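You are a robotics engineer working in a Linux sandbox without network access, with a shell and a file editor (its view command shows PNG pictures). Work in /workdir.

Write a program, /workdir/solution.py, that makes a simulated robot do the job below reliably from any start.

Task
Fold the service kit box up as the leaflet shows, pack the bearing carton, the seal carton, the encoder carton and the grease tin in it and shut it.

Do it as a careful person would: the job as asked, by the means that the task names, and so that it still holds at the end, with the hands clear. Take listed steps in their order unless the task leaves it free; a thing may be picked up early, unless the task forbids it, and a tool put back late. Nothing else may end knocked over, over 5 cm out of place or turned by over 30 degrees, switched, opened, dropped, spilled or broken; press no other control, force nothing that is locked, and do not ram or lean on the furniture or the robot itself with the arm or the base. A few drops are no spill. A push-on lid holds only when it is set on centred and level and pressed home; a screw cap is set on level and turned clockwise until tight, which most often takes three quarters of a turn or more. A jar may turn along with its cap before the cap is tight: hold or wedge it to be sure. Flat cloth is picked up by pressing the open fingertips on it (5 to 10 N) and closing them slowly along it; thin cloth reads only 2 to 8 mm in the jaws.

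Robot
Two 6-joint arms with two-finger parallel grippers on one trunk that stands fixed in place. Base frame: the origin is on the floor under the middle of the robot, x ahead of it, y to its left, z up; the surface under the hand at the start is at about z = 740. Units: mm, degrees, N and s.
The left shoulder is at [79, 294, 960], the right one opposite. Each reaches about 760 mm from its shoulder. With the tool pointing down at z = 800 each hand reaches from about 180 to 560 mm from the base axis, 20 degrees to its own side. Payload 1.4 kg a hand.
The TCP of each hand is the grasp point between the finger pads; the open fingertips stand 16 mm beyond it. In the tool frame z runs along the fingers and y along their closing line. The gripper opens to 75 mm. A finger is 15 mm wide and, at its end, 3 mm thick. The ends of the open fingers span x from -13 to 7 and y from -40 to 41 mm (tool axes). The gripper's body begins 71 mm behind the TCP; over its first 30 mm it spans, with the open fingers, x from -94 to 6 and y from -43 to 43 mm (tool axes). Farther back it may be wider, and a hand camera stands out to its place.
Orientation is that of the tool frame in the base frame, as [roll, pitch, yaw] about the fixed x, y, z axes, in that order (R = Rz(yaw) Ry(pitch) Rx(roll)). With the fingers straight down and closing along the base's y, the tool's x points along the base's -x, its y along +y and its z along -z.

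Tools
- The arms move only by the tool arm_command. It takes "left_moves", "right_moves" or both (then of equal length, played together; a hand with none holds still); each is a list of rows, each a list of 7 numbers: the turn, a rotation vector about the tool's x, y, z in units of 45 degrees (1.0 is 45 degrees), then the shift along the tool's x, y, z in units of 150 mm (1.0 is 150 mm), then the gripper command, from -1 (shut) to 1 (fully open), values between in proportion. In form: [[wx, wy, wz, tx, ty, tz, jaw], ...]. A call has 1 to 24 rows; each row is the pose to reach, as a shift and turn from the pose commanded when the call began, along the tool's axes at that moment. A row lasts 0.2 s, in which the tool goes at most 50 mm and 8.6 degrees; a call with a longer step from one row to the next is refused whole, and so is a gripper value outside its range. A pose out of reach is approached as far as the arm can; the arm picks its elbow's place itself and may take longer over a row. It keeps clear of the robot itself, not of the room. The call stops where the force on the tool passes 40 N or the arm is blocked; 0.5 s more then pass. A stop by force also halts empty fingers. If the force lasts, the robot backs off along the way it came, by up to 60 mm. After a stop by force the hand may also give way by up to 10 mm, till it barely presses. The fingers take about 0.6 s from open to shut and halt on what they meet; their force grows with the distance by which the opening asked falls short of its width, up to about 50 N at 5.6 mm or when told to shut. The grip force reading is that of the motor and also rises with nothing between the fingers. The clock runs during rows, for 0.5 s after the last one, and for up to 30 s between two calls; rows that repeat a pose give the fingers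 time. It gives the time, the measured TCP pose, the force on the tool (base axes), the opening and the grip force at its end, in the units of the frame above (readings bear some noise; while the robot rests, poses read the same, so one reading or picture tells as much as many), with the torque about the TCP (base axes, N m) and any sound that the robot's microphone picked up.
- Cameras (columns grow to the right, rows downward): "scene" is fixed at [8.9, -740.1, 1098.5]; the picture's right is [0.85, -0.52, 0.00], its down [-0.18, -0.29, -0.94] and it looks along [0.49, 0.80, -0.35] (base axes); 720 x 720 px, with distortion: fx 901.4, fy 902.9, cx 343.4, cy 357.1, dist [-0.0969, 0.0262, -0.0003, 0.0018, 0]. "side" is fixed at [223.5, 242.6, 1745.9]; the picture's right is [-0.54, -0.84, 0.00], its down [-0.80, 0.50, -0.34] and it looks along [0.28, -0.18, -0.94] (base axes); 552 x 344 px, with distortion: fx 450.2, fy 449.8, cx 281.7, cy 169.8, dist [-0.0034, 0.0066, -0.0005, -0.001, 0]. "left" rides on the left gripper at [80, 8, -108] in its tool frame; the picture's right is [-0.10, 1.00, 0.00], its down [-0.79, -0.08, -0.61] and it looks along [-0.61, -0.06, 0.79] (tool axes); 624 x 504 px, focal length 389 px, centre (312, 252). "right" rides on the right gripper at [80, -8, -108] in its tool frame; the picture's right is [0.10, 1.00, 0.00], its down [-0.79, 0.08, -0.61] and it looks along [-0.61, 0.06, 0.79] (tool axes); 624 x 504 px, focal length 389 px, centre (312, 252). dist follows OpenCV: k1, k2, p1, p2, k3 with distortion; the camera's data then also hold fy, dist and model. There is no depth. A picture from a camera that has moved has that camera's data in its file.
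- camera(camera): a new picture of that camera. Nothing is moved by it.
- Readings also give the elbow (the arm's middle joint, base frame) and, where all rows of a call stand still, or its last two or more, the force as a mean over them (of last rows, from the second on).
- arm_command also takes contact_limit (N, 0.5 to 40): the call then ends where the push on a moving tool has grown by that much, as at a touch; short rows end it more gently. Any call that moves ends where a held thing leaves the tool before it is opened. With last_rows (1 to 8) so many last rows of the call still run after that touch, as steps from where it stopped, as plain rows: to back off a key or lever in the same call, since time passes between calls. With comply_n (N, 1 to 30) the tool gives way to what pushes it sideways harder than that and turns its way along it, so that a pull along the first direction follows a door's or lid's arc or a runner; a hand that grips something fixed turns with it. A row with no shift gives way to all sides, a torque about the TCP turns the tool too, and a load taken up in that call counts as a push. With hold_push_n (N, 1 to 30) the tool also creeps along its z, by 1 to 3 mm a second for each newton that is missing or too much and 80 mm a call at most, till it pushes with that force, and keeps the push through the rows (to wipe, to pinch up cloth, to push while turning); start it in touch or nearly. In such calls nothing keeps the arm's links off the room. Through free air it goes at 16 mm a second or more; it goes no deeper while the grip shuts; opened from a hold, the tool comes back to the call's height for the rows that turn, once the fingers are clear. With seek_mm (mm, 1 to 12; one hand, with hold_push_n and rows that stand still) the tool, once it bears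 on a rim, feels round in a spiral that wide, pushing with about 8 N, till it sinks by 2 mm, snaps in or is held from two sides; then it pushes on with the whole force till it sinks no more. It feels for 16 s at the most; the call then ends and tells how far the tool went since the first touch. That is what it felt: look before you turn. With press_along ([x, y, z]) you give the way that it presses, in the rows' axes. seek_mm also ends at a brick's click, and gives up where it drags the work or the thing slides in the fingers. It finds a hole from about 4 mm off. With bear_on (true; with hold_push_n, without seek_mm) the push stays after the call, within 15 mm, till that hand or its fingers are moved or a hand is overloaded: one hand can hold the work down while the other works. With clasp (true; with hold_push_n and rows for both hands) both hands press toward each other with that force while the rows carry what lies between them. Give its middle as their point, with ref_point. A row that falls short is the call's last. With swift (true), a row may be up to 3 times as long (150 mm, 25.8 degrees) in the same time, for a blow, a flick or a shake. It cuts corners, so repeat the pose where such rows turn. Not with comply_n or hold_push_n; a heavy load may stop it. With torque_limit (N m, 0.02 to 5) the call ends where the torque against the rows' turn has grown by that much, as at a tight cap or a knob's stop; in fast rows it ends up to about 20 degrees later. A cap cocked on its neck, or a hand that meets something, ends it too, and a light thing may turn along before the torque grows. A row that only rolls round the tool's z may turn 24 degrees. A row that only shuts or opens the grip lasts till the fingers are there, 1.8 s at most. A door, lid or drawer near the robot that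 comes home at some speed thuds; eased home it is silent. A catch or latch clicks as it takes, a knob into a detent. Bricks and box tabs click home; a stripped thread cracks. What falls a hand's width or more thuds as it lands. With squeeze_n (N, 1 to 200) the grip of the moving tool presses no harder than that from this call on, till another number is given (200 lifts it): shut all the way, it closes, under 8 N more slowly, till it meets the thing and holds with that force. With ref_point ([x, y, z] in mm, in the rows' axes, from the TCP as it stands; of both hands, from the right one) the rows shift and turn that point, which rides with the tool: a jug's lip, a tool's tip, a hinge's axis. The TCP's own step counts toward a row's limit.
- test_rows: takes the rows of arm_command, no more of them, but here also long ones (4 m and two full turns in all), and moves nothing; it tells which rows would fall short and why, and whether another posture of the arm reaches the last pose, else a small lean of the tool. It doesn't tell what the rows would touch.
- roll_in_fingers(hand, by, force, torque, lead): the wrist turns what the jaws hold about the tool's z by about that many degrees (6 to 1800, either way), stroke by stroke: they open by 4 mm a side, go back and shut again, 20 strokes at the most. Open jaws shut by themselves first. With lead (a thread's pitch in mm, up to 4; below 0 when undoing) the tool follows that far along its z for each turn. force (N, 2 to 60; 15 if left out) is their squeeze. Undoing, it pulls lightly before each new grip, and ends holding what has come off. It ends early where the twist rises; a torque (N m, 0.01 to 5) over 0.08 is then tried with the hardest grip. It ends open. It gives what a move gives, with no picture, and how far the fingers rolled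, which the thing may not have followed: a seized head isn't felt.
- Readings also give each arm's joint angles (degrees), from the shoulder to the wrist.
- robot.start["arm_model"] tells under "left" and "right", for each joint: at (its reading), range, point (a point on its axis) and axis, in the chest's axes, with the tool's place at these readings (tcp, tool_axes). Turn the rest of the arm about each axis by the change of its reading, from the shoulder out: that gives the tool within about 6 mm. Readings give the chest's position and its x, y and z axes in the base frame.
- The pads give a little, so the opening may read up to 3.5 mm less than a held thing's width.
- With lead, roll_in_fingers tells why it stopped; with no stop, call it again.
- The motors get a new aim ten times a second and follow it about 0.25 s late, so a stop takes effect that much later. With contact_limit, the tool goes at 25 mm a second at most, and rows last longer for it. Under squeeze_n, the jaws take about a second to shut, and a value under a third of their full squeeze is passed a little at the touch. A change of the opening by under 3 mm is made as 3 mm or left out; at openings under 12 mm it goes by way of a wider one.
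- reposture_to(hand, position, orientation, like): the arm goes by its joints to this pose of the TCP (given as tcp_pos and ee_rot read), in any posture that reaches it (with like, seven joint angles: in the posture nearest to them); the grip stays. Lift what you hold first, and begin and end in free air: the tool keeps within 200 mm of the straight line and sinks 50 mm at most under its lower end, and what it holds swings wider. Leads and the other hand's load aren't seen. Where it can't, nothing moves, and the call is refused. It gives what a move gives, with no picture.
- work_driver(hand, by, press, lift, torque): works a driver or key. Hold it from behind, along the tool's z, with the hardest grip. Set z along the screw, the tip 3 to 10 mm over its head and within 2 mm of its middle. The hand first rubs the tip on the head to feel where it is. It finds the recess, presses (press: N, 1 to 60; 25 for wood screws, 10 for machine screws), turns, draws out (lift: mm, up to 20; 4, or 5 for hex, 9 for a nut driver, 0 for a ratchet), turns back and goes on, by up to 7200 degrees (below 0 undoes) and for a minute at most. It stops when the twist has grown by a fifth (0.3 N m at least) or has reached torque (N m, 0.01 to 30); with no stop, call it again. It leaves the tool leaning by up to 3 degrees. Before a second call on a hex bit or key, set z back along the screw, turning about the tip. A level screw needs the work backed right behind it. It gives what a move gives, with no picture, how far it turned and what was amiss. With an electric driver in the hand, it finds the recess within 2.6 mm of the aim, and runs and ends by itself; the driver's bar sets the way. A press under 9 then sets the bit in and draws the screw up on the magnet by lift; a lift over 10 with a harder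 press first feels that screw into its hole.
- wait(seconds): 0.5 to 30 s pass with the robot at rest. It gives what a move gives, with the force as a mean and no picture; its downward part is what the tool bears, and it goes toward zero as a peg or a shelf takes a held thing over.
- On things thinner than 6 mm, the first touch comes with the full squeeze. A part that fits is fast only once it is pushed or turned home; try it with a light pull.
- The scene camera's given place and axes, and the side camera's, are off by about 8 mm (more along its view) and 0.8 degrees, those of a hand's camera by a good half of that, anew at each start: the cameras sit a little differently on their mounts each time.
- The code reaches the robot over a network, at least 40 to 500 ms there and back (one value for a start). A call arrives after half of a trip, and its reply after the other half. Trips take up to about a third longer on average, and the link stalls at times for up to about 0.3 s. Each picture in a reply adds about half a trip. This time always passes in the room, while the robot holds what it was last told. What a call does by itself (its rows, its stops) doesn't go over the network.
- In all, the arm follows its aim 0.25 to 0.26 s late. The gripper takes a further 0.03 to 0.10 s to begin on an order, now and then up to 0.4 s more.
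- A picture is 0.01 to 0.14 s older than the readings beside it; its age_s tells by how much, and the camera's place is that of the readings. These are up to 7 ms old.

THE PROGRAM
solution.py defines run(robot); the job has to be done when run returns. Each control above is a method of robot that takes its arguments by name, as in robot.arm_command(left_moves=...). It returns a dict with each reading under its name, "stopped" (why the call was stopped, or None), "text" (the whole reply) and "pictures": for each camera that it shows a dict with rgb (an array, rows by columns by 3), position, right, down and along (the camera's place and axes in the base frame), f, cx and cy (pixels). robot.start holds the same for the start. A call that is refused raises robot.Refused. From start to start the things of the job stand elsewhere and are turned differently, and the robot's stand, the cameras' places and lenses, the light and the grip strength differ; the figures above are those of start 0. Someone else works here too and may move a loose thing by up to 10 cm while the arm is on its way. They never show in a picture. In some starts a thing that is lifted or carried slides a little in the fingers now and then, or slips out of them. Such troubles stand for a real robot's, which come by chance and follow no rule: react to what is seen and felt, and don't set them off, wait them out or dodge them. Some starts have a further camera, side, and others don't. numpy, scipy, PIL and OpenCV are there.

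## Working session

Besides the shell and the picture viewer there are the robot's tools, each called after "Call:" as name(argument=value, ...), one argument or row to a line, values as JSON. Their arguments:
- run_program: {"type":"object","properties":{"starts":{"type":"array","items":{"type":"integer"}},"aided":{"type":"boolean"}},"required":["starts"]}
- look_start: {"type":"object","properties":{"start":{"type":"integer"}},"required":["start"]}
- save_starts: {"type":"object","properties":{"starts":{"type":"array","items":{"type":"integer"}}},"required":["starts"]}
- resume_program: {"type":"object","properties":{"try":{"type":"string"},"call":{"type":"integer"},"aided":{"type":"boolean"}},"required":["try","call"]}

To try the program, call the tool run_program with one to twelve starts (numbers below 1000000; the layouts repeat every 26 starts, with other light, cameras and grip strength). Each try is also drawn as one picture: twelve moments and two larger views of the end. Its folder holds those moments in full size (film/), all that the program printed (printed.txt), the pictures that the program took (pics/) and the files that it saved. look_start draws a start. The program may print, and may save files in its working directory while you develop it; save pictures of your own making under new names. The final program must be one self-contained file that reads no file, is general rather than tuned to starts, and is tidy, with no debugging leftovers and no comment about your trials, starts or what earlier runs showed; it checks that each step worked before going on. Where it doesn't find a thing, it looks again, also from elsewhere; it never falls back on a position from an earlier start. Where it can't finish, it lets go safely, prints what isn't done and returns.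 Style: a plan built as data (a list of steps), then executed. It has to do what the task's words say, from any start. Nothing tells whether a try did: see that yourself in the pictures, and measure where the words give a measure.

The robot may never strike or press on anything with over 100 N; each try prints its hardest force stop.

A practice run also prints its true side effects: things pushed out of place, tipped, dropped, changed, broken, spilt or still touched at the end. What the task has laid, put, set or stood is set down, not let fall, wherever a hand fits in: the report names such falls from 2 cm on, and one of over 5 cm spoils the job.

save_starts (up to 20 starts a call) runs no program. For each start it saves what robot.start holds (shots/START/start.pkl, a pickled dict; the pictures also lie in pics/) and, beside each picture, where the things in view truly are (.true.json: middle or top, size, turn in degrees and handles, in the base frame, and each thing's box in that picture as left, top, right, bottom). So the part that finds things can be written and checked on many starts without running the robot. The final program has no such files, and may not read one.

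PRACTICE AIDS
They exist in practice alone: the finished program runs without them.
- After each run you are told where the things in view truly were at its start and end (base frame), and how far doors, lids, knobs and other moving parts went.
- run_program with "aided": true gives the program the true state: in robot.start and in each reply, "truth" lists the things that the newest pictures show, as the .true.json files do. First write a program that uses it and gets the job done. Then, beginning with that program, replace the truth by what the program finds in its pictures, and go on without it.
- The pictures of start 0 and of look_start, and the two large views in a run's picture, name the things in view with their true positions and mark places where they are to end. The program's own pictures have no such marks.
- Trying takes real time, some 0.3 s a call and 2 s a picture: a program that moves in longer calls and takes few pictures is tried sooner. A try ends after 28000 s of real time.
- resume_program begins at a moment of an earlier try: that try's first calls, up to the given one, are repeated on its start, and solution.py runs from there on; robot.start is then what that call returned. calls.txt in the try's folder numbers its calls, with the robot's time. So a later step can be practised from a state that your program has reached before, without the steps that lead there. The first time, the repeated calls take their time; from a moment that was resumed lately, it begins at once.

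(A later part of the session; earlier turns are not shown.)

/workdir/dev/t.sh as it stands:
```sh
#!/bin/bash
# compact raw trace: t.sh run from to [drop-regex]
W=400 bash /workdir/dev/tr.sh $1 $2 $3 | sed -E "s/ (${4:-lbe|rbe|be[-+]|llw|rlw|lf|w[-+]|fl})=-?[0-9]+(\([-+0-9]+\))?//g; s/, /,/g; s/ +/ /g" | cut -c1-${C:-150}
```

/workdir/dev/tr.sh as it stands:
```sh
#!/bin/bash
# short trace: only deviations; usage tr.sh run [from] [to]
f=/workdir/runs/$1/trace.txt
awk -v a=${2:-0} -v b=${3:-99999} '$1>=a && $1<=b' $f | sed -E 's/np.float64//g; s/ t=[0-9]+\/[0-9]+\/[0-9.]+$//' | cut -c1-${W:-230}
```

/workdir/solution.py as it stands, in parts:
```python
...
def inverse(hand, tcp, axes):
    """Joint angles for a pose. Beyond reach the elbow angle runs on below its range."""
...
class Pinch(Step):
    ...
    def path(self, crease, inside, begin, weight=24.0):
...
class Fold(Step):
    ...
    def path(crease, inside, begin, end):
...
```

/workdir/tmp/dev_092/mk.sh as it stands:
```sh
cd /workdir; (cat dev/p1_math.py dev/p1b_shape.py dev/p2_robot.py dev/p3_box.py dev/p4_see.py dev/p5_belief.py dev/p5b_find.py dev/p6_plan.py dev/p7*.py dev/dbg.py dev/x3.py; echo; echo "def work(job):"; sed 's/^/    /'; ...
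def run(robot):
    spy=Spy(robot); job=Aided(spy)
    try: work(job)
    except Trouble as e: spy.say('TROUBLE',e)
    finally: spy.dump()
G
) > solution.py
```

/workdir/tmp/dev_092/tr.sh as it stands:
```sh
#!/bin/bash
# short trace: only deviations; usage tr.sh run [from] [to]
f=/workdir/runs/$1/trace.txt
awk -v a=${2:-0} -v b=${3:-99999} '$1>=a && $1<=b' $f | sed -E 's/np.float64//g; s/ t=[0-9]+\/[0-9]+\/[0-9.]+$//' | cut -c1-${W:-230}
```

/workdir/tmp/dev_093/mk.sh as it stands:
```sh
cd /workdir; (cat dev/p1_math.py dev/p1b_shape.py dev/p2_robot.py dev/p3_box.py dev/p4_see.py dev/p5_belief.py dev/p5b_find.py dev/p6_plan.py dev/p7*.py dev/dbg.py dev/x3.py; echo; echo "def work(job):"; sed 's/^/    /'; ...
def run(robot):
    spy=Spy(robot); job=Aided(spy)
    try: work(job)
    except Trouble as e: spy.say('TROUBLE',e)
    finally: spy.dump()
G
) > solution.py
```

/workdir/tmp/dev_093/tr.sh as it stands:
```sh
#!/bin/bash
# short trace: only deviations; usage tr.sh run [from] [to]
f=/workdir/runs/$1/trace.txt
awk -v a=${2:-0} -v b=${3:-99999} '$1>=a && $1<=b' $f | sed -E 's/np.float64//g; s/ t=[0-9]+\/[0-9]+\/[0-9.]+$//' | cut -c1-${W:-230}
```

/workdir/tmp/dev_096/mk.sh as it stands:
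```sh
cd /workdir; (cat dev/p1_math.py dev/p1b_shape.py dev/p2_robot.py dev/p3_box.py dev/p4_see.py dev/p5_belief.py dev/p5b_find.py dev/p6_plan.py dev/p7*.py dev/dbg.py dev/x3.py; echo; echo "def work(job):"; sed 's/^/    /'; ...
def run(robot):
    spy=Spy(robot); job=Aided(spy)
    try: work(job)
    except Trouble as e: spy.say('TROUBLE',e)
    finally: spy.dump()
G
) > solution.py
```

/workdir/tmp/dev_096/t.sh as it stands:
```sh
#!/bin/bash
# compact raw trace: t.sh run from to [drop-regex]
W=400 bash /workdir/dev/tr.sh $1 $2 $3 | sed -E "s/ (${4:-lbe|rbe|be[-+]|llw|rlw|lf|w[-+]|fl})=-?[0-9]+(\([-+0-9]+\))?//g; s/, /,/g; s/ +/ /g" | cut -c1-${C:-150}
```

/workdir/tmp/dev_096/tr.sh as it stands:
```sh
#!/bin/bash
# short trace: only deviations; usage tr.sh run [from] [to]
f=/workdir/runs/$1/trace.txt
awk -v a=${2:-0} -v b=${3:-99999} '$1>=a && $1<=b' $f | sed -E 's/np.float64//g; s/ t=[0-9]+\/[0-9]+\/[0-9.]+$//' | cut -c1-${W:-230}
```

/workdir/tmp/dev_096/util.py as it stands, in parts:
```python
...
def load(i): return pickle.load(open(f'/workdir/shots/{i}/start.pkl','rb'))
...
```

Call:
resume_program(
  try="094_start1",
  call=78,
  aided=true,
)

```text
start 1: the program crashed; ended at 122 s after 0 calls; force stops 0; side effects: none; picture: runs/097_start1/film.png
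truly, at the start (base frame, mm): service kit box middle [367.0, -51.0, 741.0], turned 17.0 degrees; bearing carton middle [413.0, -451.0, 748.0], turned -45.0 degrees; service kit box inside top [367.0, -49.0, 743.0], turned 17.0 degrees; seal carton middle [423.0, -371.0, 748.0], turned 164.0 degrees; encoder carton middle [377.0, 376.0, 749.0], turned -57.0 degrees; grease tin middle [490.0, 183.0, 749.0], turned 72.0 degrees; service kit box left front ear middle [286.0, -188.0, 741.0], turned to -0.0 degrees (shut 90.0, open 0.0); service kit box left side middle [254.0, -85.0, 741.0], turned to 0.0 degrees (shut 90.0, open 0.0); service kit box front wall middle [399.0, -154.0, 741.0], turned to -0.0 degrees (shut 90.0, open 0.0); service kit box wall top middle [408.0, -183.0, 741.0], turned to -0.0 degrees (shut 90.0, open 0.0); service kit box inner wall middle [416.0, -211.0, 741.0], turned to -0.0 degrees (shut 90.0, open 0.0); service kit box lid flap middle [277.0, 245.0, 741.0], turned to 0.0 degrees (shut 90.0, open 0.0); service kit box left back ear middle [223.0, 18.0, 741.0], turned to 0.0 degrees (shut 90.0, open 0.0); service kit box back wall middle [336.0, 53.0, 741.0], turned to -0.0 degrees (shut 90.0, open 0.0); service kit box right front ear middle [512.0, -119.0, 741.0], turned to -0.0 degrees (shut 90.0, open 0.0); service kit box right side middle [480.0, -16.0, 741.0], turned to 0.0 degrees (shut 90.0, open 0.0)
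truly, at the end (base frame, mm): service kit box middle [360.0, -58.0, 742.0], turned 17.0 degrees; bearing carton middle [413.0, -451.0, 748.0], turned -45.0 degrees; service kit box inside top [359.0, -57.0, 743.0], turned 17.0 degrees; seal carton middle [423.0, -371.0, 748.0], turned 164.0 degrees; encoder carton middle [377.0, 376.0, 749.0], turned -57.0 degrees; grease tin middle [490.0, 183.0, 749.0], turned 72.0 degrees; service kit box left front ear middle [283.0, -194.0, 758.0], turned to 0.0 degrees (shut 90.0, open 0.0); service kit box left side middle [252.0, -91.0, 758.0], turned to 38.4 degrees (shut 90.0, open 0.0); service kit box right lid wing middle [401.0, 178.0, 742.0], turned to 0.0 degrees (shut 90.0, open 0.0); service kit box right back ear middle [442.0, 79.0, 742.0], turned to 0.5 degrees (shut 90.0, open 0.0); service kit box lid middle [299.0, 144.0, 741.0], turned to 0.0 degrees (shut 90.0, open 0.0); service kit box back wall middle [329.0, 45.0, 742.0], turned to -0.0 degrees (shut 90.0, open 0.0); service kit box front wall middle [391.0, -162.0, 742.0], turned to 0.2 degrees (shut 90.0, open 0.0); service kit box wall top middle [400.0, -191.0, 742.0], turned to -0.0 degrees (shut 90.0, open 0.0); service kit box left back ear middle [221.0, 12.0, 758.0], turned to 0.0 degrees (shut 90.0, open 0.0); service kit box inner wall middle [408.0, -219.0, 742.0], turned to -0.0 degrees (shut 90.0, open 0.0)
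truly, parts that move: service kit box left front ear turns from 90 (shut) to 0 (open) degrees: -0 at the start, -0 to -0 on the way, 0 at the end; service kit box left side turns from 90 (shut) to 0 (open) degrees: 0 at the start, 0 to 79.5 on the way, 38.4 at the end; service kit box front wall turns from 90 (shut) to 0 (open) degrees: -0 at the start, -0 to 0.2 on the way, 0.2 at the end; service kit box wall top turns from 90 (shut) to 0 (open) degrees: -0 at the start, -0 to -0 on the way, -0 at the end; service kit box inner wall turns from 90 (shut) to 0 (open) degrees: -0 at the start, -0 to -0 on the way, -0 at the end; service kit box lid flap turns from 90 (shut) to 0 (open) degrees: 0 at the start, 0 to 0 on the way, 0 at the end; service kit box left back ear turns from 90 (shut) to 0 (open) degrees: 0 at the start, 0 to 0 on the way, 0 at the end; service kit box back wall turns from 90 (shut) to 0 (open) degrees: -0 at the start, -0 to -0 on the way, -0 at the end
Traceback (most recent call last):
  File "solution.py", line 2370, in run
    try: work(job)
         ~~~~^^^^^
  File "solution.py", line 2366, in work
    job.back('094_start1',78)
    ~~~~~~~~^^^^^^^^^^^^^^^^^
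  File "solution.py", line 2359, in back
    d,s.spy.T=pickle.load(open(glob.glob(f'/workdir/runs/{run}*')[0]+f'/ck_{n}.pkl','rb')); set_state(s,d); s.spy.n=n
                          ~~~~^^^^^^^^^^^^^^^^^^^^^^^^^^^^^^^^^^^^^^^^^^^^^^^^^^^^^^^^^^^
FileNotFoundError: [Errno 2] No such file or directory: '/workdir/runs/094_start16/ck_78.pkl'
```

```bash
cd /workdir; bash dev/t.sh 097_start1 78 200 xx | grep -v -E "w[456][0-9]\.[0-9] out"
```

```text
(no output)
```

```bash
cd /workdir; sed -i "s#glob.glob(f'/workdir/runs/{run}\*')\[0\]+f'/ck_{n}.pkl'#f'/workdir/runs/{run}/ck_{n}.pkl'#" dev/x3.py; grep -n "def back" -A1 dev/x3.py | cut -c1-150; bash dev/mk.sh < tmp/body.txt; python3 -c "import solution"
```

```text
51:    def back(s,run,n):
52-        d,s.spy.T=pickle.load(open(f'/workdir/runs/{run}/ck_{n}.pkl','rb')); set_state(s,d); s.spy.n=n
```

Call:
resume_program(
  try="094_start1",
  call=78,
  aided=true,
)

```text
start 1: the program ran to its end; ended at 200 s after 60 calls; force stops 1, the hardest at 40 N; side effects: none; picture: runs/098_start1/film.png
truly, at the start (base frame, mm): service kit box middle [367.0, -51.0, 741.0], turned 17.0 degrees; bearing carton middle [413.0, -451.0, 748.0], turned -45.0 degrees; service kit box inside top [367.0, -49.0, 743.0], turned 17.0 degrees; seal carton middle [423.0, -371.0, 748.0], turned 164.0 degrees; encoder carton middle [377.0, 376.0, 749.0], turned -57.0 degrees; grease tin middle [490.0, 183.0, 749.0], turned 72.0 degrees; service kit box left front ear middle [286.0, -188.0, 741.0], turned to -0.0 degrees (shut 90.0, open 0.0); service kit box left side middle [254.0, -85.0, 741.0], turned to 0.0 degrees (shut 90.0, open 0.0); service kit box front wall middle [399.0, -154.0, 741.0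], turned to -0.0 degrees (shut 90.0, open 0.0); service kit box wall top middle [408.0, -183.0, 741.0], turned to -0.0 degrees (shut 90.0, open 0.0); service kit box inner wall middle [416.0, -211.0, 741.0], turned to -0.0 degrees (shut 90.0, open 0.0); service kit box lid flap middle [277.0, 245.0, 741.0], turned to 0.0 degrees (shut 90.0, open 0.0); service kit box left back ear middle [223.0, 18.0, 741.0], turned to 0.0 degrees (shut 90.0, open 0.0); service kit box back wall middle [336.0, 53.0, 741.0], turned to -0.0 degrees (shut 90.0, open 0.0); service kit box right front ear middle [512.0, -119.0, 741.0], turned to -0.0 degrees (shut 90.0, open 0.0); service kit box right side middle [480.0, -16.0, 741.0], turned to 0.0 degrees (shut 90.0, open 0.0)
truly, at the end (base frame, mm): service kit box middle [364.0, -56.0, 742.0], turned 18.0 degrees; bearing carton middle [413.0, -451.0, 748.0], turned -45.0 degrees; service kit box inside top [363.0, -54.0, 743.0], turned 18.0 degrees; seal carton middle [423.0, -371.0, 748.0], turned 164.0 degrees; encoder carton middle [377.0, 376.0, 749.0], turned -57.0 degrees; grease tin middle [490.0, 183.0, 749.0], turned 72.0 degrees; service kit box left front ear middle [306.0, -187.0, 768.0], turned to -1.8 degrees (shut 90.0, open 0.0); service kit box left side middle [274.0, -84.0, 768.0], turned to 84.0 degrees (shut 90.0, open 0.0); service kit box right lid wing middle [401.0, 181.0, 742.0], turned to 0.0 degrees (shut 90.0, open 0.0); service kit box right back ear middle [444.0, 83.0, 742.0], turned to 0.5 degrees (shut 90.0, open 0.0); service kit box front wall middle [397.0, -159.0, 742.0], turned to 0.1 degrees (shut 90.0, open 0.0); service kit box wall top middle [406.0, -187.0, 742.0], turned to -0.0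 degrees (shut 90.0, open 0.0); service kit box lid middle [300.0, 146.0, 741.0], turned to 0.0 degrees (shut 90.0, open 0.0); service kit box back wall middle [331.0, 47.0, 742.0], turned to -0.0 degrees (shut 90.0, open 0.0); service kit box inner wall middle [415.0, -215.0, 742.0], turned to -0.0 degrees (shut 90.0, open 0.0); service kit box left back ear middle [240.0, 18.0, 768.0], turned to -2.1 degrees (shut 90.0, open 0.0)
truly, parts that move: service kit box left front ear turns from 90 (shut) to 0 (open) degrees: -0 at the start, -16.7 to 0.6 on the way, -1.8 at the end; service kit box left side turns from 90 (shut) to 0 (open) degrees: 0 at the start, 0 to 144.2 on the way, 84 at the end; service kit box front wall turns from 90 (shut) to 0 (open) degrees: -0 at the start, -0 to 0.2 on the way, 0.1 at the end; service kit box wall top turns from 90 (shut) to 0 (open) degrees: -0 at the start, -0 to -0 on the way, -0 at the end; service kit box inner wall turns from 90 (shut) to 0 (open) degrees: -0 at the start, -0 to -0 on the way, -0 at the end; service kit box lid flap turns from 90 (shut) to 0 (open) degrees: 0 at the start, 0 to 0 on the way, 0 at the end; service kit box left back ear turns from 90 (shut) to 0 (open) degrees: 0 at the start, -16.9 to 0.6 on the way, -2.1 at the end; service kit box back wall turns from 90 (shut) to 0 (open) degrees: -0 at the start, -0 to -0 on the way, -0 at the end
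```

```bash
cd /workdir; bash dev/t.sh 098_start1 78 200 xx | grep -v -E "w[456][0-9]\.[0-9] out"
```

```text
78 == fold side- [('right',(-55,1,-10),1.5)]
80 look r [[0,0,0]] [(84,0)] box 357,-58,17 d(-3,0,-0.3) s-=38 
86 stand out (51,-0) in (-24,-1) ph0 w75 S0 [0,0,9] 24mm 5° | [-1,0,0] ls=38 @360,-58,17
90 at w33.7 out (6,19) in (-20,-1) ph39 w33 S0 [-4,0,13] 49mm 9° | [0,0,1] ls=108 @359,-59,17
91 at w22.8 out (-2,14) in (-20,-1) ph39 w23 S0 [-4,-1,9] 47mm 9° | [0,0,-1] ls=118 @360,-59,17
92 at w17.0 out (-6,10) in (-20,-1) ph39 w18 S0 [2,2,7] 47mm 10° | [0,1,-1] ls=124 @361,-59,17
93 at w17.0 out (-6,10) in (-19,-1) ph39 w18 S0 [-1,1,9] 47mm 10° | [0,1,0] ls=124 @361,-59,17
96 look r s- [[-1,1,0]] [(74,0),(314,0)] box 358,-59,17 d(-3,0,-0.1) s-=68 
102 stand out (28,-0) in (-46,-0) ph0 w75 S0 [0,1,8] 26mm 5° | [0,0,0] ls=68 @361,-59,17
106 at w32.6 out (-21,19) in (-44,-1) ph38 w31 S0 [3,1,7] 45mm 8° | [1,0,1] ls=134 @361,-59,17
107 at w26.4 out (-23,14) in (-41,-2) ph40 w24 S5 [-6,0,15] 76mm 15° | [0,0,1] lfe=-6 ls=140 lbe=-6 @361,-59,17
108 at w19.9 out (-24,13) in (-40,0) ph38 w21 S6 [-1,2,16] 78mm 16° | [0,1,1] lfe=-9 ls=141 lbe=-9 @361,-59,17
109 at w19.9 out (-24,13) in (-40,-0) ph38 w21 S6 [-1,2,15] 77mm 16° | [1,0,0] lfe=-11 ls=142 lbe=-11 @361,-59,17
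112 look r s- [[0,1,0]] [(77,0),(309,0)] box 358,-59,17 d(-3,-0,-0.1) s-=80 
117 stand out (29,0) in (-46,-0) ph1 w75 S0 [-3,-1,12] 26mm 5° | [0,1,1] ls=80 @361,-59,17
121 at w28.2 out (-23,15) in (-44,-2) ph39 w27 S4 [-7,0,16] 75mm 14° | [0,0,0] lfe=-8 ls=139 lbe=-8 @360,-59,17
122 ! stopped in row 1 (right hand): the held thing left the tool; the commanded pose is now the measured one
123 at w22.2 out (-26,12) in (-44,-3) ph38 w23 S4 [-8,1,18] 74mm 15° | [0,-1,0] lfe=-7 ls=139 lbe=-7 @365,-56,18
124 at w15.6 out (-28,10) in (-42,0) ph35 w16 S7 [1,3,18] 75mm 15° | [0,0,0] lfe=-15 ls=144 lbe=-15 @365,-56,18
125 at w15.6 out (-29,10) in (-42,0) ph35 w16 S7 [-2,2,20] 74mm 15° | [0,0,1] lfe=-17 ls=144 lbe=-17 @365,-56,18
128 look r s- [[-1,0,0]] [(24,24),(275,0)] box 359,-58,18 d(-6,-2,-0.4) s-=84(+6) 
128 HELPED side-
134 stand out (20,-5) in (-55,-1) ph-3 w75 S0 [0,-5,28] 37mm 8° | [0,-1,0] lfe=-2 ls=84 lbe=-2 @365,-56,18
135 ! stopped in row 1 (right hand): the force on the tool passed its limit at 40 N (the readings are from after the stop); the commanded pose is now 
138 look r s- [[-3,0,0]] [(72,0),(378,0)] box 361,-57,18 d(-3,-1,-0.4) s-=84 
138 LEFT ['fold side-']
```

```bash
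cd /workdir; C=210 bash dev/t.sh 096_start17 341 381 xx; python3 - <<'EOF'
import pickle
L=pickle.load(open('/workdir/runs/096_start17/log.pkl','rb'))
for n,name,r,_ in L:
    if 354<=n<=372 and name!='camera': print(n,name,r['left_tcp_pos'],r['left_joint angles'],r['left_grip_width'],r['left_ft_force'],[ (t['name'][16:],round(t['now'])) for t in r['truth'] if 'back ear' in t['name']])
EOF
```

```text
341 CHECKPOINT 341
341 == twist back ear+ [('left','((1,0),16,0)',2.9),('right','(0,(-160.0))',0.3)]
343 look r [[2,1,0]] [(54,0)] box 351,-81,-0 d(-7,3,-0.0) s-=77 s+=72 fe-=89 fe+=89 be-=88(-4) in=43 
346 look l [[-5,1,-1]] [(86,3)] box 355,-81,-0 d(-3,3,-0.5) s-=77 s+=72 fe-=89 fe+=89 be-=88(-4) in=43 
351 pinched 2.6
353 twisted 3.2 [2. 0. 1.] lbe=88 ls=77 lfe=89 iw=43 rfe=89 rs=86 rbe=147 @357,-84,0
357 look l be+,s+ [[0,0,-1]] [(93,1),(114,2)] box 354,-82,0 d(-3,2,0.3) s-=77 s+=69 fe-=89 fe+=89 be-=88(-4) be+=84 in=43 
362 pinched 2.6
363 twisted 2.6 [ 1. -1. 1.] lbe=88 ls=77 lfe=89 iw=43 rfe=89 rs=83 rbe=160 @357,-84,0
367 look l be+,s+ [[2,0,0]] [(0,60),(190,4)] box 352,-82,1 d(-5,2,0.7) s-=77 s+=66 fe-=89 fe+=89 be-=88(-3) be+=106(-61) in=43 
367 HELPED back ear+
368 CHECKPOINT 368
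368 == hoist front [('right',(-15,1,-8),2.1),('left','(-15,20)',0.7)]
368 TROUBLE hoist front the left arm has no clear way back
369 ! left hand out of reach,approached as far as the arm can: row 4 (row 4: joint 4 at its end (1 is at the shoulder); short by 18.0 mm and 5.0 degrees)
381 look sslr fr,to,in [[-1,-2,2],[1,0,0]] [(343,4),(626,0),(92,0),(120,11)] box 350,-81,0 d(-7,3,0.4) s-=77 s+=66 fe-=89(-3) fe+=89 be-=88(-3) be+=93(+13) in=43(+3) 
381 HELPED back ear+
381 == hoist front [('right',(-15,1,-8),1.9),('left','(-15,20)',0.7)]
354 arm_command [411.6, -24.8, 792.9] [36.8, 62.4, 0.0, 53.3, 64.5, 85.6, 57.4] 2.6 [5.7, -3.6, -0.6] [('right back ear', 108), ('left back ear', 88)]
355 arm_command [421.2, -15.9, 870.0] [36.3, 63.6, 0.0, 33.1, 81.9, 85.6, 39.0] 26.2 [-9.1, 6.1, -1.2] [('right back ear', 84), ('left back ear', 88)]
358 arm_command [441.8, -21.8, 841.3] [35.7, 71.0, 0.0, 24.9, 80.1, 84.0, 29.5] 44.5 [-5.8, 3.2, -0.3] [('right back ear', 84), ('left back ear', 88)]
359 arm_command [406.2, 4.4, 827.8] [35.6, 67.2, 0.0, 37.1, 81.5, 84.1, 29.5] 44.5 [9.2, -6.6, 0.1] [('right back ear', 84), ('left back ear', 88)]
360 arm_command [447.4, -25.2, 843.1] [35.6, 71.4, 0.0, 23.6, 79.5, 84.0, 29.6] 44.5 [-8.9, 5.7, -0.3] [('right back ear', 84), ('left back ear', 88)]
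361 arm_command [414.7, -0.4, 785.4] [35.4, 71.6, 0.0, 37.9, 75.3, 83.8, 29.4] 44.5 [10.9, -9.1, -2.2] [('right back ear', 84), ('left back ear', 88)]
362 arm_command [422.7, -5.6, 806.8] [35.2, 67.6, 0.0, 40.3, 73.3, 83.5, 29.5] 2.6 [-3.2, 2.2, 0.6] [('right back ear', 82), ('left back ear', 88)]
363 arm_command [440.4, -49.0, 798.4] [36.3, 64.9, 0.0, 47.4, 70.3, 84.6, 110.4] 2.6 [1.1, -0.7, 1.2] [('right back ear', 160), ('left back ear', 88)]
364 arm_command [414.3, -25.5, 800.0] [36.1, 66.2, 0.0, 44.9, 71.4, 83.9, 57.5] 2.6 [2.2, -2.2, 0.2] [('right back ear', 110), ('left back ear', 88)]
365 arm_command [450.1, -34.3, 825.0] [35.5, 74.0, 0.0, 22.7, 78.0, 83.8, 38.7] 26.6 [-7.5, 4.9, -1.7] [('right back ear', 93), ('left back ear', 88)]
368 arm_command [449.9, -34.1, 824.6] [35.5, 74.0, 0.0, 22.8, 78.0, 83.8, 38.7] 26.6 [-6.9, 4.1, -0.9] [('right back ear', 93), ('left back ear', 88)]
369 arm_command [415.1, -8.7, 808.7] [35.5, 72.6, 0.0, 30.7, 82.0, 83.8, 38.6] 50.6 [4.8, -3.0, -0.8] [('right back ear', 93), ('left back ear', 88)]
370 reposture_to [417.5, -12.3, 808.5] [35.7, 72.6, 0.0, 30.5, 81.1, 84.0, 38.6] 50.6 [-9.7, 7.3, 0.8] [('right back ear', 93), ('left back ear', 88)]
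371 arm_command [419.6, -12.6, 809.7] [35.6, 72.7, 0.0, 30.1, 81.1, 83.9, 38.6] 50.6 [-3.5, 2.9, -0.3] [('right back ear', 93), ('left back ear', 88)]
372 arm_command [339.4, 325.1, 1011.6] [-5.3, 8.3, 0.0, 87.9, 79.9, 89.7, -0.1] 74.9 [0.5, -1.1, 0.3] [('right back ear', 93), ('left back ear', 88)]
```

```bash
cd /workdir; python3 - <<'EOF'
import pickle
L=pickle.load(open('/workdir/runs/096_start17/log.pkl','rb'))
for n,name,r,_ in L:
    if 344<=n<=365 and name!='camera': print(n,r['time'],r['left_tcp_pos'],r['left_ee_rot'],r['left_joint angles'][1:5],r['left_ft_force'],r['left_wrist_torque'],[x for x in r['text'].split('\n') if not x.startswith(('left_','right_','time','chest'))])
EOF
python3 - <<'EOF'
import sys,pickle; sys.path.insert(0,'/workdir')
from solution import *
for n in (345,355,365):
    d=pickle.load(open(f'/workdir/runs/096_start17/look_{n}.pkl','rb'))[0]; a=d['arms']['left']
    print(n,a['commanded'][0].round(1),inverse('left',*a['commanded']).round(1),a['read_tcp'],a['q'].round(1))
EOF
```

```text
344 588.2 [293.1, -16.2, 863.6] [-176.2, -4.6, -178.9] [36.9, 0.0, 83.4, 60.0] [-0.6, -0.2, -0.3] [-0.02, -0.04, 0.0] ["right joints allow a turn about the tool's z of: [100.0, -140.0]", 'stops so far: 1, the hardest at 40 N']
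345 591.7 [446.2, 26.0, 852.8] [-178.4, 4.4, 92.4] [57.5, 0.0, 47.6, 73.3] [1.1, -0.8, 0.8] [-0.02, 0.0, 0.02] ["left joints allow a turn about the tool's z of: [60.0, -170.0]", 'stops so far: 1, the hardest at 40 N']
347 593.6 [456.1, 25.3, 823.2] [-177.8, 3.9, 91.9] [62.5, 0.0, 44.8, 71.9] [0.4, -0.8, 0.1] [0.01, 0.05, 0.04] ["left joints allow a turn about the tool's z of: [60.0, -170.0]", 'stops so far: 1, the hardest at 40 N']
348 594.6 [455.6, 29.0, 814.3] [-177.4, 3.5, 91.5] [62.8, 0.0, 46.5, 70.6] [-8.8, 6.9, -0.4] [-0.05, -0.05, 0.02] ["left joints allow a turn about the tool's z of: [60.0, -170.0]", 'stops so far: 1, the hardest at 40 N']
349 595.5 [458.4, 26.9, 819.0] [-178.0, 4.0, 91.5] [62.6, 0.0, 45.5, 70.9] [8.2, -7.0, 0.2] [0.06, 0.06, -0.03] ["left joints allow a turn about the tool's z of: [60.0, -170.0]", 'stops so far: 1, the hardest at 40 N']
350 596.7 [458.8, 27.4, 788.7] [-178.1, 4.1, 91.6] [64.0, 0.0, 49.9, 65.1] [1.7, -1.0, 1.6] [0.03, 0.07, 0.04] ["left joints allow a turn about the tool's z of: [60.0, -170.0]", 'stops so far: 1, the hardest at 40 N']
351 599.8 [450.2, 29.9, 785.1] [-175.9, 3.5, 91.6] [64.3, 0.0, 50.2, 66.5] [-3.0, 0.1, 0.6] [0.08, 0.09, -0.05] ["left joints allow a turn about the tool's z of: [60.0, -170.0]", 'stops so far: 1, the hardest at 40 N']
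352 605.2 [428.4, -45.0, 792.3] [178.2, -3.9, -117.0] [61.8, 0.0, 54.7, 64.6] [2.7, 0.7, 1.0] [-0.2, -0.05, -0.84] ["left joints allow a turn about the tool's z of: [40.0, -10.0]", 'stops so far: 1, the hardest at 40 N']
353 607.5 [428.6, -45.1, 792.4] [178.2, -3.9, -116.8] [61.8, 0.0, 54.7, 64.6] [2.1, 0.5, 1.4] [-0.17, 0.01, -0.76] ["left joints allow a turn about the tool's z of: [40.0, -10.0]", 'stops so far: 1, the hardest at 40 N']
354 609.5 [411.6, -24.8, 792.9] [-177.9, -3.8, -159.5] [62.4, 0.0, 53.3, 64.5] [5.7, -3.6, -0.6] [-0.02, 0.08, 0.09] ["left joints allow a turn about the tool's z of: [180.0, -60.0]", 'stops so far: 1, the hardest at 40 N']
355 612.2 [421.2, -15.9, 870.0] [-175.8, -1.7, -177.4] [63.6, 0.0, 33.1, 81.9] [-9.1, 6.1, -1.2] [-0.05, -0.07, 0.05] ["left joints allow a turn about the tool's z of: [20.0, -80.0]", 'stops so far: 1, the hardest at 40 N']
358 624.9 [441.8, -21.8, 841.3] [-172.8, 0.6, 173.7] [71.0, 0.0, 24.9, 80.1] [-5.8, 3.2, -0.3] [-0.3, -0.43, 0.04] ["left joints allow a turn about the tool's z of: [10.0, -90.0]", 'stops so far: 1, the hardest at 40 N']
359 625.8 [406.2, 4.4, 827.8] [-177.7, -8.0, 174.0] [67.2, 0.0, 37.1, 81.5] [9.2, -6.6, 0.1] [0.02, -0.02, 0.01] ["left joints allow a turn about the tool's z of: [150.0, -90.0]", 'stops so far: 1, the hardest at 40 N']
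360 626.8 [447.4, -25.2, 843.1] [-172.1, 1.9, 173.9] [71.4, 0.0, 23.6, 79.5] [-8.9, 5.7, -0.3] [-0.39, -0.58, -0.07] ["left joints allow a turn about the tool's z of: [10.0, -90.0]", 'stops so far: 1, the hardest at 40 N']
361 628.1 [414.7, -0.4, 785.4] [-177.0, -7.2, 174.1] [71.6, 0.0, 37.9, 75.3] [10.9, -9.1, -2.2] [0.02, 0.09, 0.0] ["left joints allow a turn about the tool's z of: [150.0, -90.0]", 'stops so far: 1, the hardest at 40 N']
362 631.1 [422.7, -5.6, 806.8] [-174.9, -4.3, 174.2] [67.6, 0.0, 40.3, 73.3] [-3.2, 2.2, 0.6] [-0.03, 0.01, 0.04] ["left joints allow a turn about the tool's z of: [150.0, -90.0]", 'stops so far: 1, the hardest at 40 N']
363 636.4 [440.4, -49.0, 798.4] [175.7, -4.1, -105.5] [64.9, 0.0, 47.4, 70.3] [1.1, -0.7, 1.2] [0.32, -0.02, -0.43] ["left joints allow a turn about the tool's z of: [30.0, 0.0]", 'stops so far: 1, the hardest at 40 N']
364 639.7 [414.3, -25.5, 800.0] [-178.9, -6.4, -158.5] [66.2, 0.0, 44.9, 71.4] [2.2, -2.2, 0.2] [0.12, 0.02, 0.08] ["left joints allow a turn about the tool's z of: [40.0, -60.0]", 'stops so far: 1, the hardest at 40 N']
365 642.4 [450.1, -34.3, 825.0] [-171.8, 0.2, -177.1] [74.0, 0.0, 22.7, 78.0] [-7.5, 4.9, -1.7] [-0.59, -0.84, 0.01] ["left joints allow a turn about the tool's z of: [0.0, -80.0]", 'stops so far: 1, the hardest at 40 N']
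345 [444.8  30.1 848.2] [-37.8  57.3  49.1  72.8   3.9  50.1] [446.2  26.  852.8] [-37.9  57.4  47.8  73.2   4.4  49.7]
355 [419.7 -13.1 862.8] [-36.3  63.9  34.2  81.6   4.1 -38.9] [421.2 -15.9 870. ] [-36.4  63.6  33.   82.    4.3 -39.1]
365 [412.6  -5.6 822.1] [-35.5  74.5  24.   88.    5.9 -38.6] [450.1 -34.3 825. ] [-35.5  74.1  22.6  78.1   6.3 -38.7]
```

```bash
cd /workdir; ls; ls dev; wc -l dev/p*.py dev/x3.py dev/dbg.py; cat tmp/full.txt; cat dev/mk.sh
```

```text
dev
old
old2
pics
runs
shots
solution.py
start0
tmp
br.sh
cal1.py
cal2.py
cal3.py
coll.py
core0.py
dbg.py
ed.py
exp0.py
fake.py
kin0.py
lg.py
mk.sh
mk0.sh
old_shape.py
p1_math.py
p1b_shape.py
p2_robot.py
p3_box.py
p4_see.py
p5_belief.py
p5b_find.py
p6_plan.py
p7_job.py
p7a_slide.py
p7b_fold.py
p7c_hem.py
p7d_lid.py
p7e_pack.py
p7f_main.py
replay.py
sheet.py
snaps.py
t.sh
tr.sh
util.py
vis.py
x1.py
x2.py
x3.py
   135 dev/p1_math.py
    43 dev/p1b_shape.py
   179 dev/p2_robot.py
   134 dev/p3_box.py
   205 dev/p4_see.py
   201 dev/p5_belief.py
    46 dev/p5b_find.py
   159 dev/p6_plan.py
   364 dev/p7_job.py
   121 dev/p7a_slide.py
   210 dev/p7b_fold.py
   160 dev/p7c_hem.py
   175 dev/p7d_lid.py
    95 dev/p7e_pack.py
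    47 dev/p7f_main.py
    56 dev/x3.py
    33 dev/dbg.py
  2363 total
job.survey()
job.spy.say('LEFT',[str(s) for s in carry_out(job,make_plan(job))])
cd /workdir; (cat dev/p1_math.py dev/p1b_shape.py dev/p2_robot.py dev/p3_box.py dev/p4_see.py dev/p5_belief.py dev/p5b_find.py dev/p6_plan.py dev/p7*.py dev/dbg.py dev/x3.py; echo; echo "def work(job):"; sed 's/^/    /'; cat <<G
def run(robot):
    spy=Spy(robot); job=Aided(spy)
    try: work(job)
    except Trouble as e: spy.say('TROUBLE',e)
    finally: spy.dump()
G
) > solution.py
```

```bash
cd /workdir/dev; cat p1_math.py p1b_shape.py
```

```text
import math
import re
from contextlib import suppress
from dataclasses import dataclass, field, fields, replace
from itertools import product

import cv2
import numpy as np
from scipy.spatial.transform import Rotation

EX, EY, EZ = np.eye(3)
HANDS = ("left", "right")


# ---------------------------------------------------------------- geometry

def vec(*values):
    return np.array(values, float)


def unit(v):
    return np.asarray(v, float) / np.linalg.norm(v)


def sind(a):
    return np.sin(np.radians(a))


def cosd(a):
    return np.cos(np.radians(a))


def rot(axis, degrees):
    """Rotation matrix about a unit axis; an array of angles gives a stack."""
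    x, y, z = axis
    k = np.array([[0, -z, y], [z, 0, -x], [-y, x, 0.0]])
    a = np.radians(degrees)[..., None, None]
    return np.eye(3) + np.sin(a) * k + (1 - np.cos(a)) * (k @ k)


def turn_of(matrix):
    return np.degrees(Rotation.from_matrix(matrix).as_rotvec())


def turned_by(turn):
    return Rotation.from_rotvec(np.radians(turn)).as_matrix()


def wrap(degrees):
    return (degrees + 180.0) % 360.0 - 180.0


def heading(v):
    return math.degrees(math.atan2(v[1], v[0]))


def corners(*ranges):
    return np.array(list(product(*ranges)), float)


def apply(matrices, vectors):
    return np.einsum("...ij,...j->...i", matrices, vectors)


def tool_axes(facing, lean=0.0, roll=0.0):
    """Fingers down with the camera side toward the heading `facing`. The hand's body
    then leans toward the camera side by `lean`, and to the left of it by `roll`."""
    return rot(EZ, facing) @ rot(EX, -roll) @ rot(EY, lean) @ np.diag([1.0, -1.0, -1.0])


# -------------------------------------------------------------- kinematics

ARM_BASE = {"left": vec(60, 300, 960), "right": vec(60, -300, 960)}
SHOULDER_OFFSET, UPPER_ARM, WRIST_LINK = 20.0, 264.0, 74.0
FOREARM = vec(245, 0, 60)
WRIST_IN_TOOL = vec(-44, 0, -166.3)
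TOOL_AT_REST = np.diag([-1.0, 1.0, -1.0])
JOINT_LOW = vec(-145, -88, 24, -88, -88, -118)
JOINT_HIGH = vec(145, 118, 175, 88, 88, 118)
JOINT_STIFFNESS = vec(80, 80, 80, 20, 10, 10)  # N m / rad


def chain(hand, q):
    """Places and axes of the six joints, and the pose of the TCP."""
    q = np.asarray(q, float)
    r1 = rot(EZ, q[..., 0])
    r2 = r1 @ rot(EY, q[..., 1])
    r3 = r2 @ rot(EY, q[..., 2] - 90)
    r4 = r3 @ rot(EY, q[..., 3] - 90)
    r5 = r4 @ rot(EX, -q[..., 4])
    axes = r5 @ rot(EZ, -q[..., 5]) @ TOOL_AT_REST
    shoulder = ARM_BASE[hand] + SHOULDER_OFFSET * r1[..., 0]
    elbow = shoulder + UPPER_ARM * r2[..., 2]
    knuckle = elbow + r3 @ FOREARM
    wrist = knuckle - WRIST_LINK * r4[..., 2]
    places = np.stack([ARM_BASE[hand] + 0 * wrist, shoulder, elbow, knuckle, wrist, wrist], -2)
    pitch = r1[..., 1]
    spins = np.stack([r1[..., 2], pitch, pitch, pitch, -r4[..., 0], -r5[..., 2]], -2)
    return places, spins, wrist - axes @ WRIST_IN_TOOL, axes


def forward(hand, q):
    return chain(hand, q)[2:]


def inverse(hand, tcp, axes):
    """Joint angles for a pose. Beyond reach the elbow angle runs on below its range."""
    w = tcp + axes @ WRIST_IN_TOOL - ARM_BASE[hand]
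    q1 = np.degrees(np.arctan2(w[..., 1], w[..., 0]))
    m = rot(EZ, -q1) @ axes @ TOOL_AT_REST
    q5 = np.degrees(np.arcsin(np.clip(m[..., 1, 2], -1, 1)))
    pitch = np.degrees(np.arctan2(m[..., 0, 2], m[..., 2, 2]))
    q6 = np.degrees(np.arctan2(-m[..., 1, 0], m[..., 1, 1]))
    out = np.hypot(w[..., 0], w[..., 1]) - SHOULDER_OFFSET + WRIST_LINK * sind(pitch)
    up = w[..., 2] + WRIST_LINK * cosd(pitch)
    fore, span = np.linalg.norm(FOREARM), np.hypot(out, up)
    cos_bend = (span ** 2 - UPPER_ARM ** 2 - fore ** 2) / (2 * UPPER_ARM * fore)
    bend = np.degrees(np.arccos(np.clip(cos_bend, -1, 1)))
    q2 = np.degrees(np.arctan2(out, up) - np.arctan2(fore * sind(bend), UPPER_ARM + fore * cosd(bend)))
    q3 = bend + heading(FOREARM[::2])
    q4 = wrap(pitch + 180 - q2 - q3)
    return np.stack([q1, q2, q3 - np.maximum(span - UPPER_ARM - fore, 0) / 3, q4, q5, q6], -1)


def joint_room(q):
    """Degrees left to the nearest end of a joint's range."""
    return np.minimum(q - JOINT_LOW, JOINT_HIGH - q).min(-1)


def yielding(hand, q, point, force, moment):
    """How far the joints give under a load, and how far that takes the TCP."""
    places, spins, tcp, _ = chain(hand, q)
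    turns = (apply(np.cross(spins, point[..., None, :] - places), force) / 1000 + apply(spins, moment)) / JOINT_STIFFNESS
    give = (np.cross(spins, tcp[..., None, :] - places) * turns[..., None]).sum(-2)
    return np.degrees(turns), np.linalg.norm(give, axis=-1)


# ------------------------------------------------------ the robot's shape
# The arm is a string of balls. Finger and hand balls are given as x, (y,) z, radius in the tool frame.

TIP_BALLS = np.array([(1, 13, 2), (3, 3, 3), (-12, 4, 3), (2, -8, 4), (-22, -6, 4)], float)
FINGER_BALLS = np.array([(1, -19, 5), (-1, -31, 7), (-4, -46, 10), (-36, -18, 5), (-52, -30, 6),
                         (-70, -42, 7), (-87, -48, 8), (-22, -30, 7), (-30, -46, 10), (-55, -48, 9)], float)
HAND_BALLS = np.array([(x, y, -78, 14) for x in (-80, -56, -32, -8) for y in (-30, 0, 30)]
                      + [(-44, 0, z, 32) for z in (-112, -140, -168)]
                      + [(15, 0, -128, 10), (48, 0, -128, 10), (84, 0, -124, 22)], float)
JAW_BALLS = np.array([(x, s, z, r) for group in (TIP_BALLS, FINGER_BALLS) for x, z, r in group for s in (-1, 1)])
RADII = np.r_[JAW_BALLS[:, 3], HAND_BALLS[:, 3], [36] * 3, [30] * 2, [38], [31] * 6, [40] * 2, [35] * 6]
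TIPS, FINGERS, HAND, UPPER = np.s_[:10], np.s_[10:30], np.s_[:51], np.s_[-8:]
BEYOND_TIPS, BEYOND_FINGERS, BELOW_ELBOW = np.s_[10:], np.s_[30:], np.s_[:54]
OUTERMOST = np.r_[2, 3, 14, 15, 22, 23, 30, 32, 33, 35, 36, 38, 39, 41:59]


def balls(hand, q, jaw):
    places, spins, tcp, axes = chain(hand, q)
    shoulder, elbow, knuckle, wrist = (places[..., k, :] for k in (1, 2, 3, 4))
    out = -spins[..., 4, :]
    crank = elbow + rot(EZ, q[..., 0]) @ rot(EY, q[..., 1] + q[..., 2] - 90) @ vec(60, 0, 60)
    tool = np.broadcast_to(np.vstack([JAW_BALLS, HAND_BALLS])[:, :3], q.shape[:-1] + (48, 3)).copy()
    tool[..., :30, 1] *= np.asarray(jaw)[..., None] / 2 + JAW_BALLS[:, 3]
    arm = [wrist + d * out for d in (10, 42, 72)] + [wrist + 60 * out + s * (knuckle - wrist - 60 * out) for s in (0.35, 0.7)]
    arm += [knuckle + s * (crank - knuckle) for s in np.arange(7) / 7] + [crank]
    arm += [elbow + s * (shoulder - elbow) for s in np.arange(7) / 6]
    return np.concatenate([tool @ np.swapaxes(axes, -1, -2) + tcp[..., None, :], np.stack(arm, -2)], -2)


def ball_gaps(a, b, part_a=np.s_[:], part_b=np.s_[:]):
    """The narrowest gap between two strings of balls."""
    a, b = a[..., part_a, :].astype(np.float32), b[..., part_b, :].astype(np.float32)
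    squares = (a * a).sum(-1)[..., None] + (b * b).sum(-1)[..., None, :] - 2 * a @ np.swapaxes(b, -1, -2)
    return (np.sqrt(np.maximum(squares, 0)) - (RADII[part_a, None] + RADII[part_b]).astype(np.float32)).min((-1, -2))


def trunk_gap(points):
    """The gap to the space that the robot keeps free round its stand."""
    front = np.where(np.arange(len(RADII)) < len(JAW_BALLS), 176, 160)[BELOW_ELBOW]
    ahead, above = points[..., BELOW_ELBOW, 0] - front, points[..., BELOW_ELBOW, 2] - 920
    return (np.hypot(np.maximum(ahead, 0), np.maximum(above, 0)) - RADII[BELOW_ELBOW]).min(-1)
```

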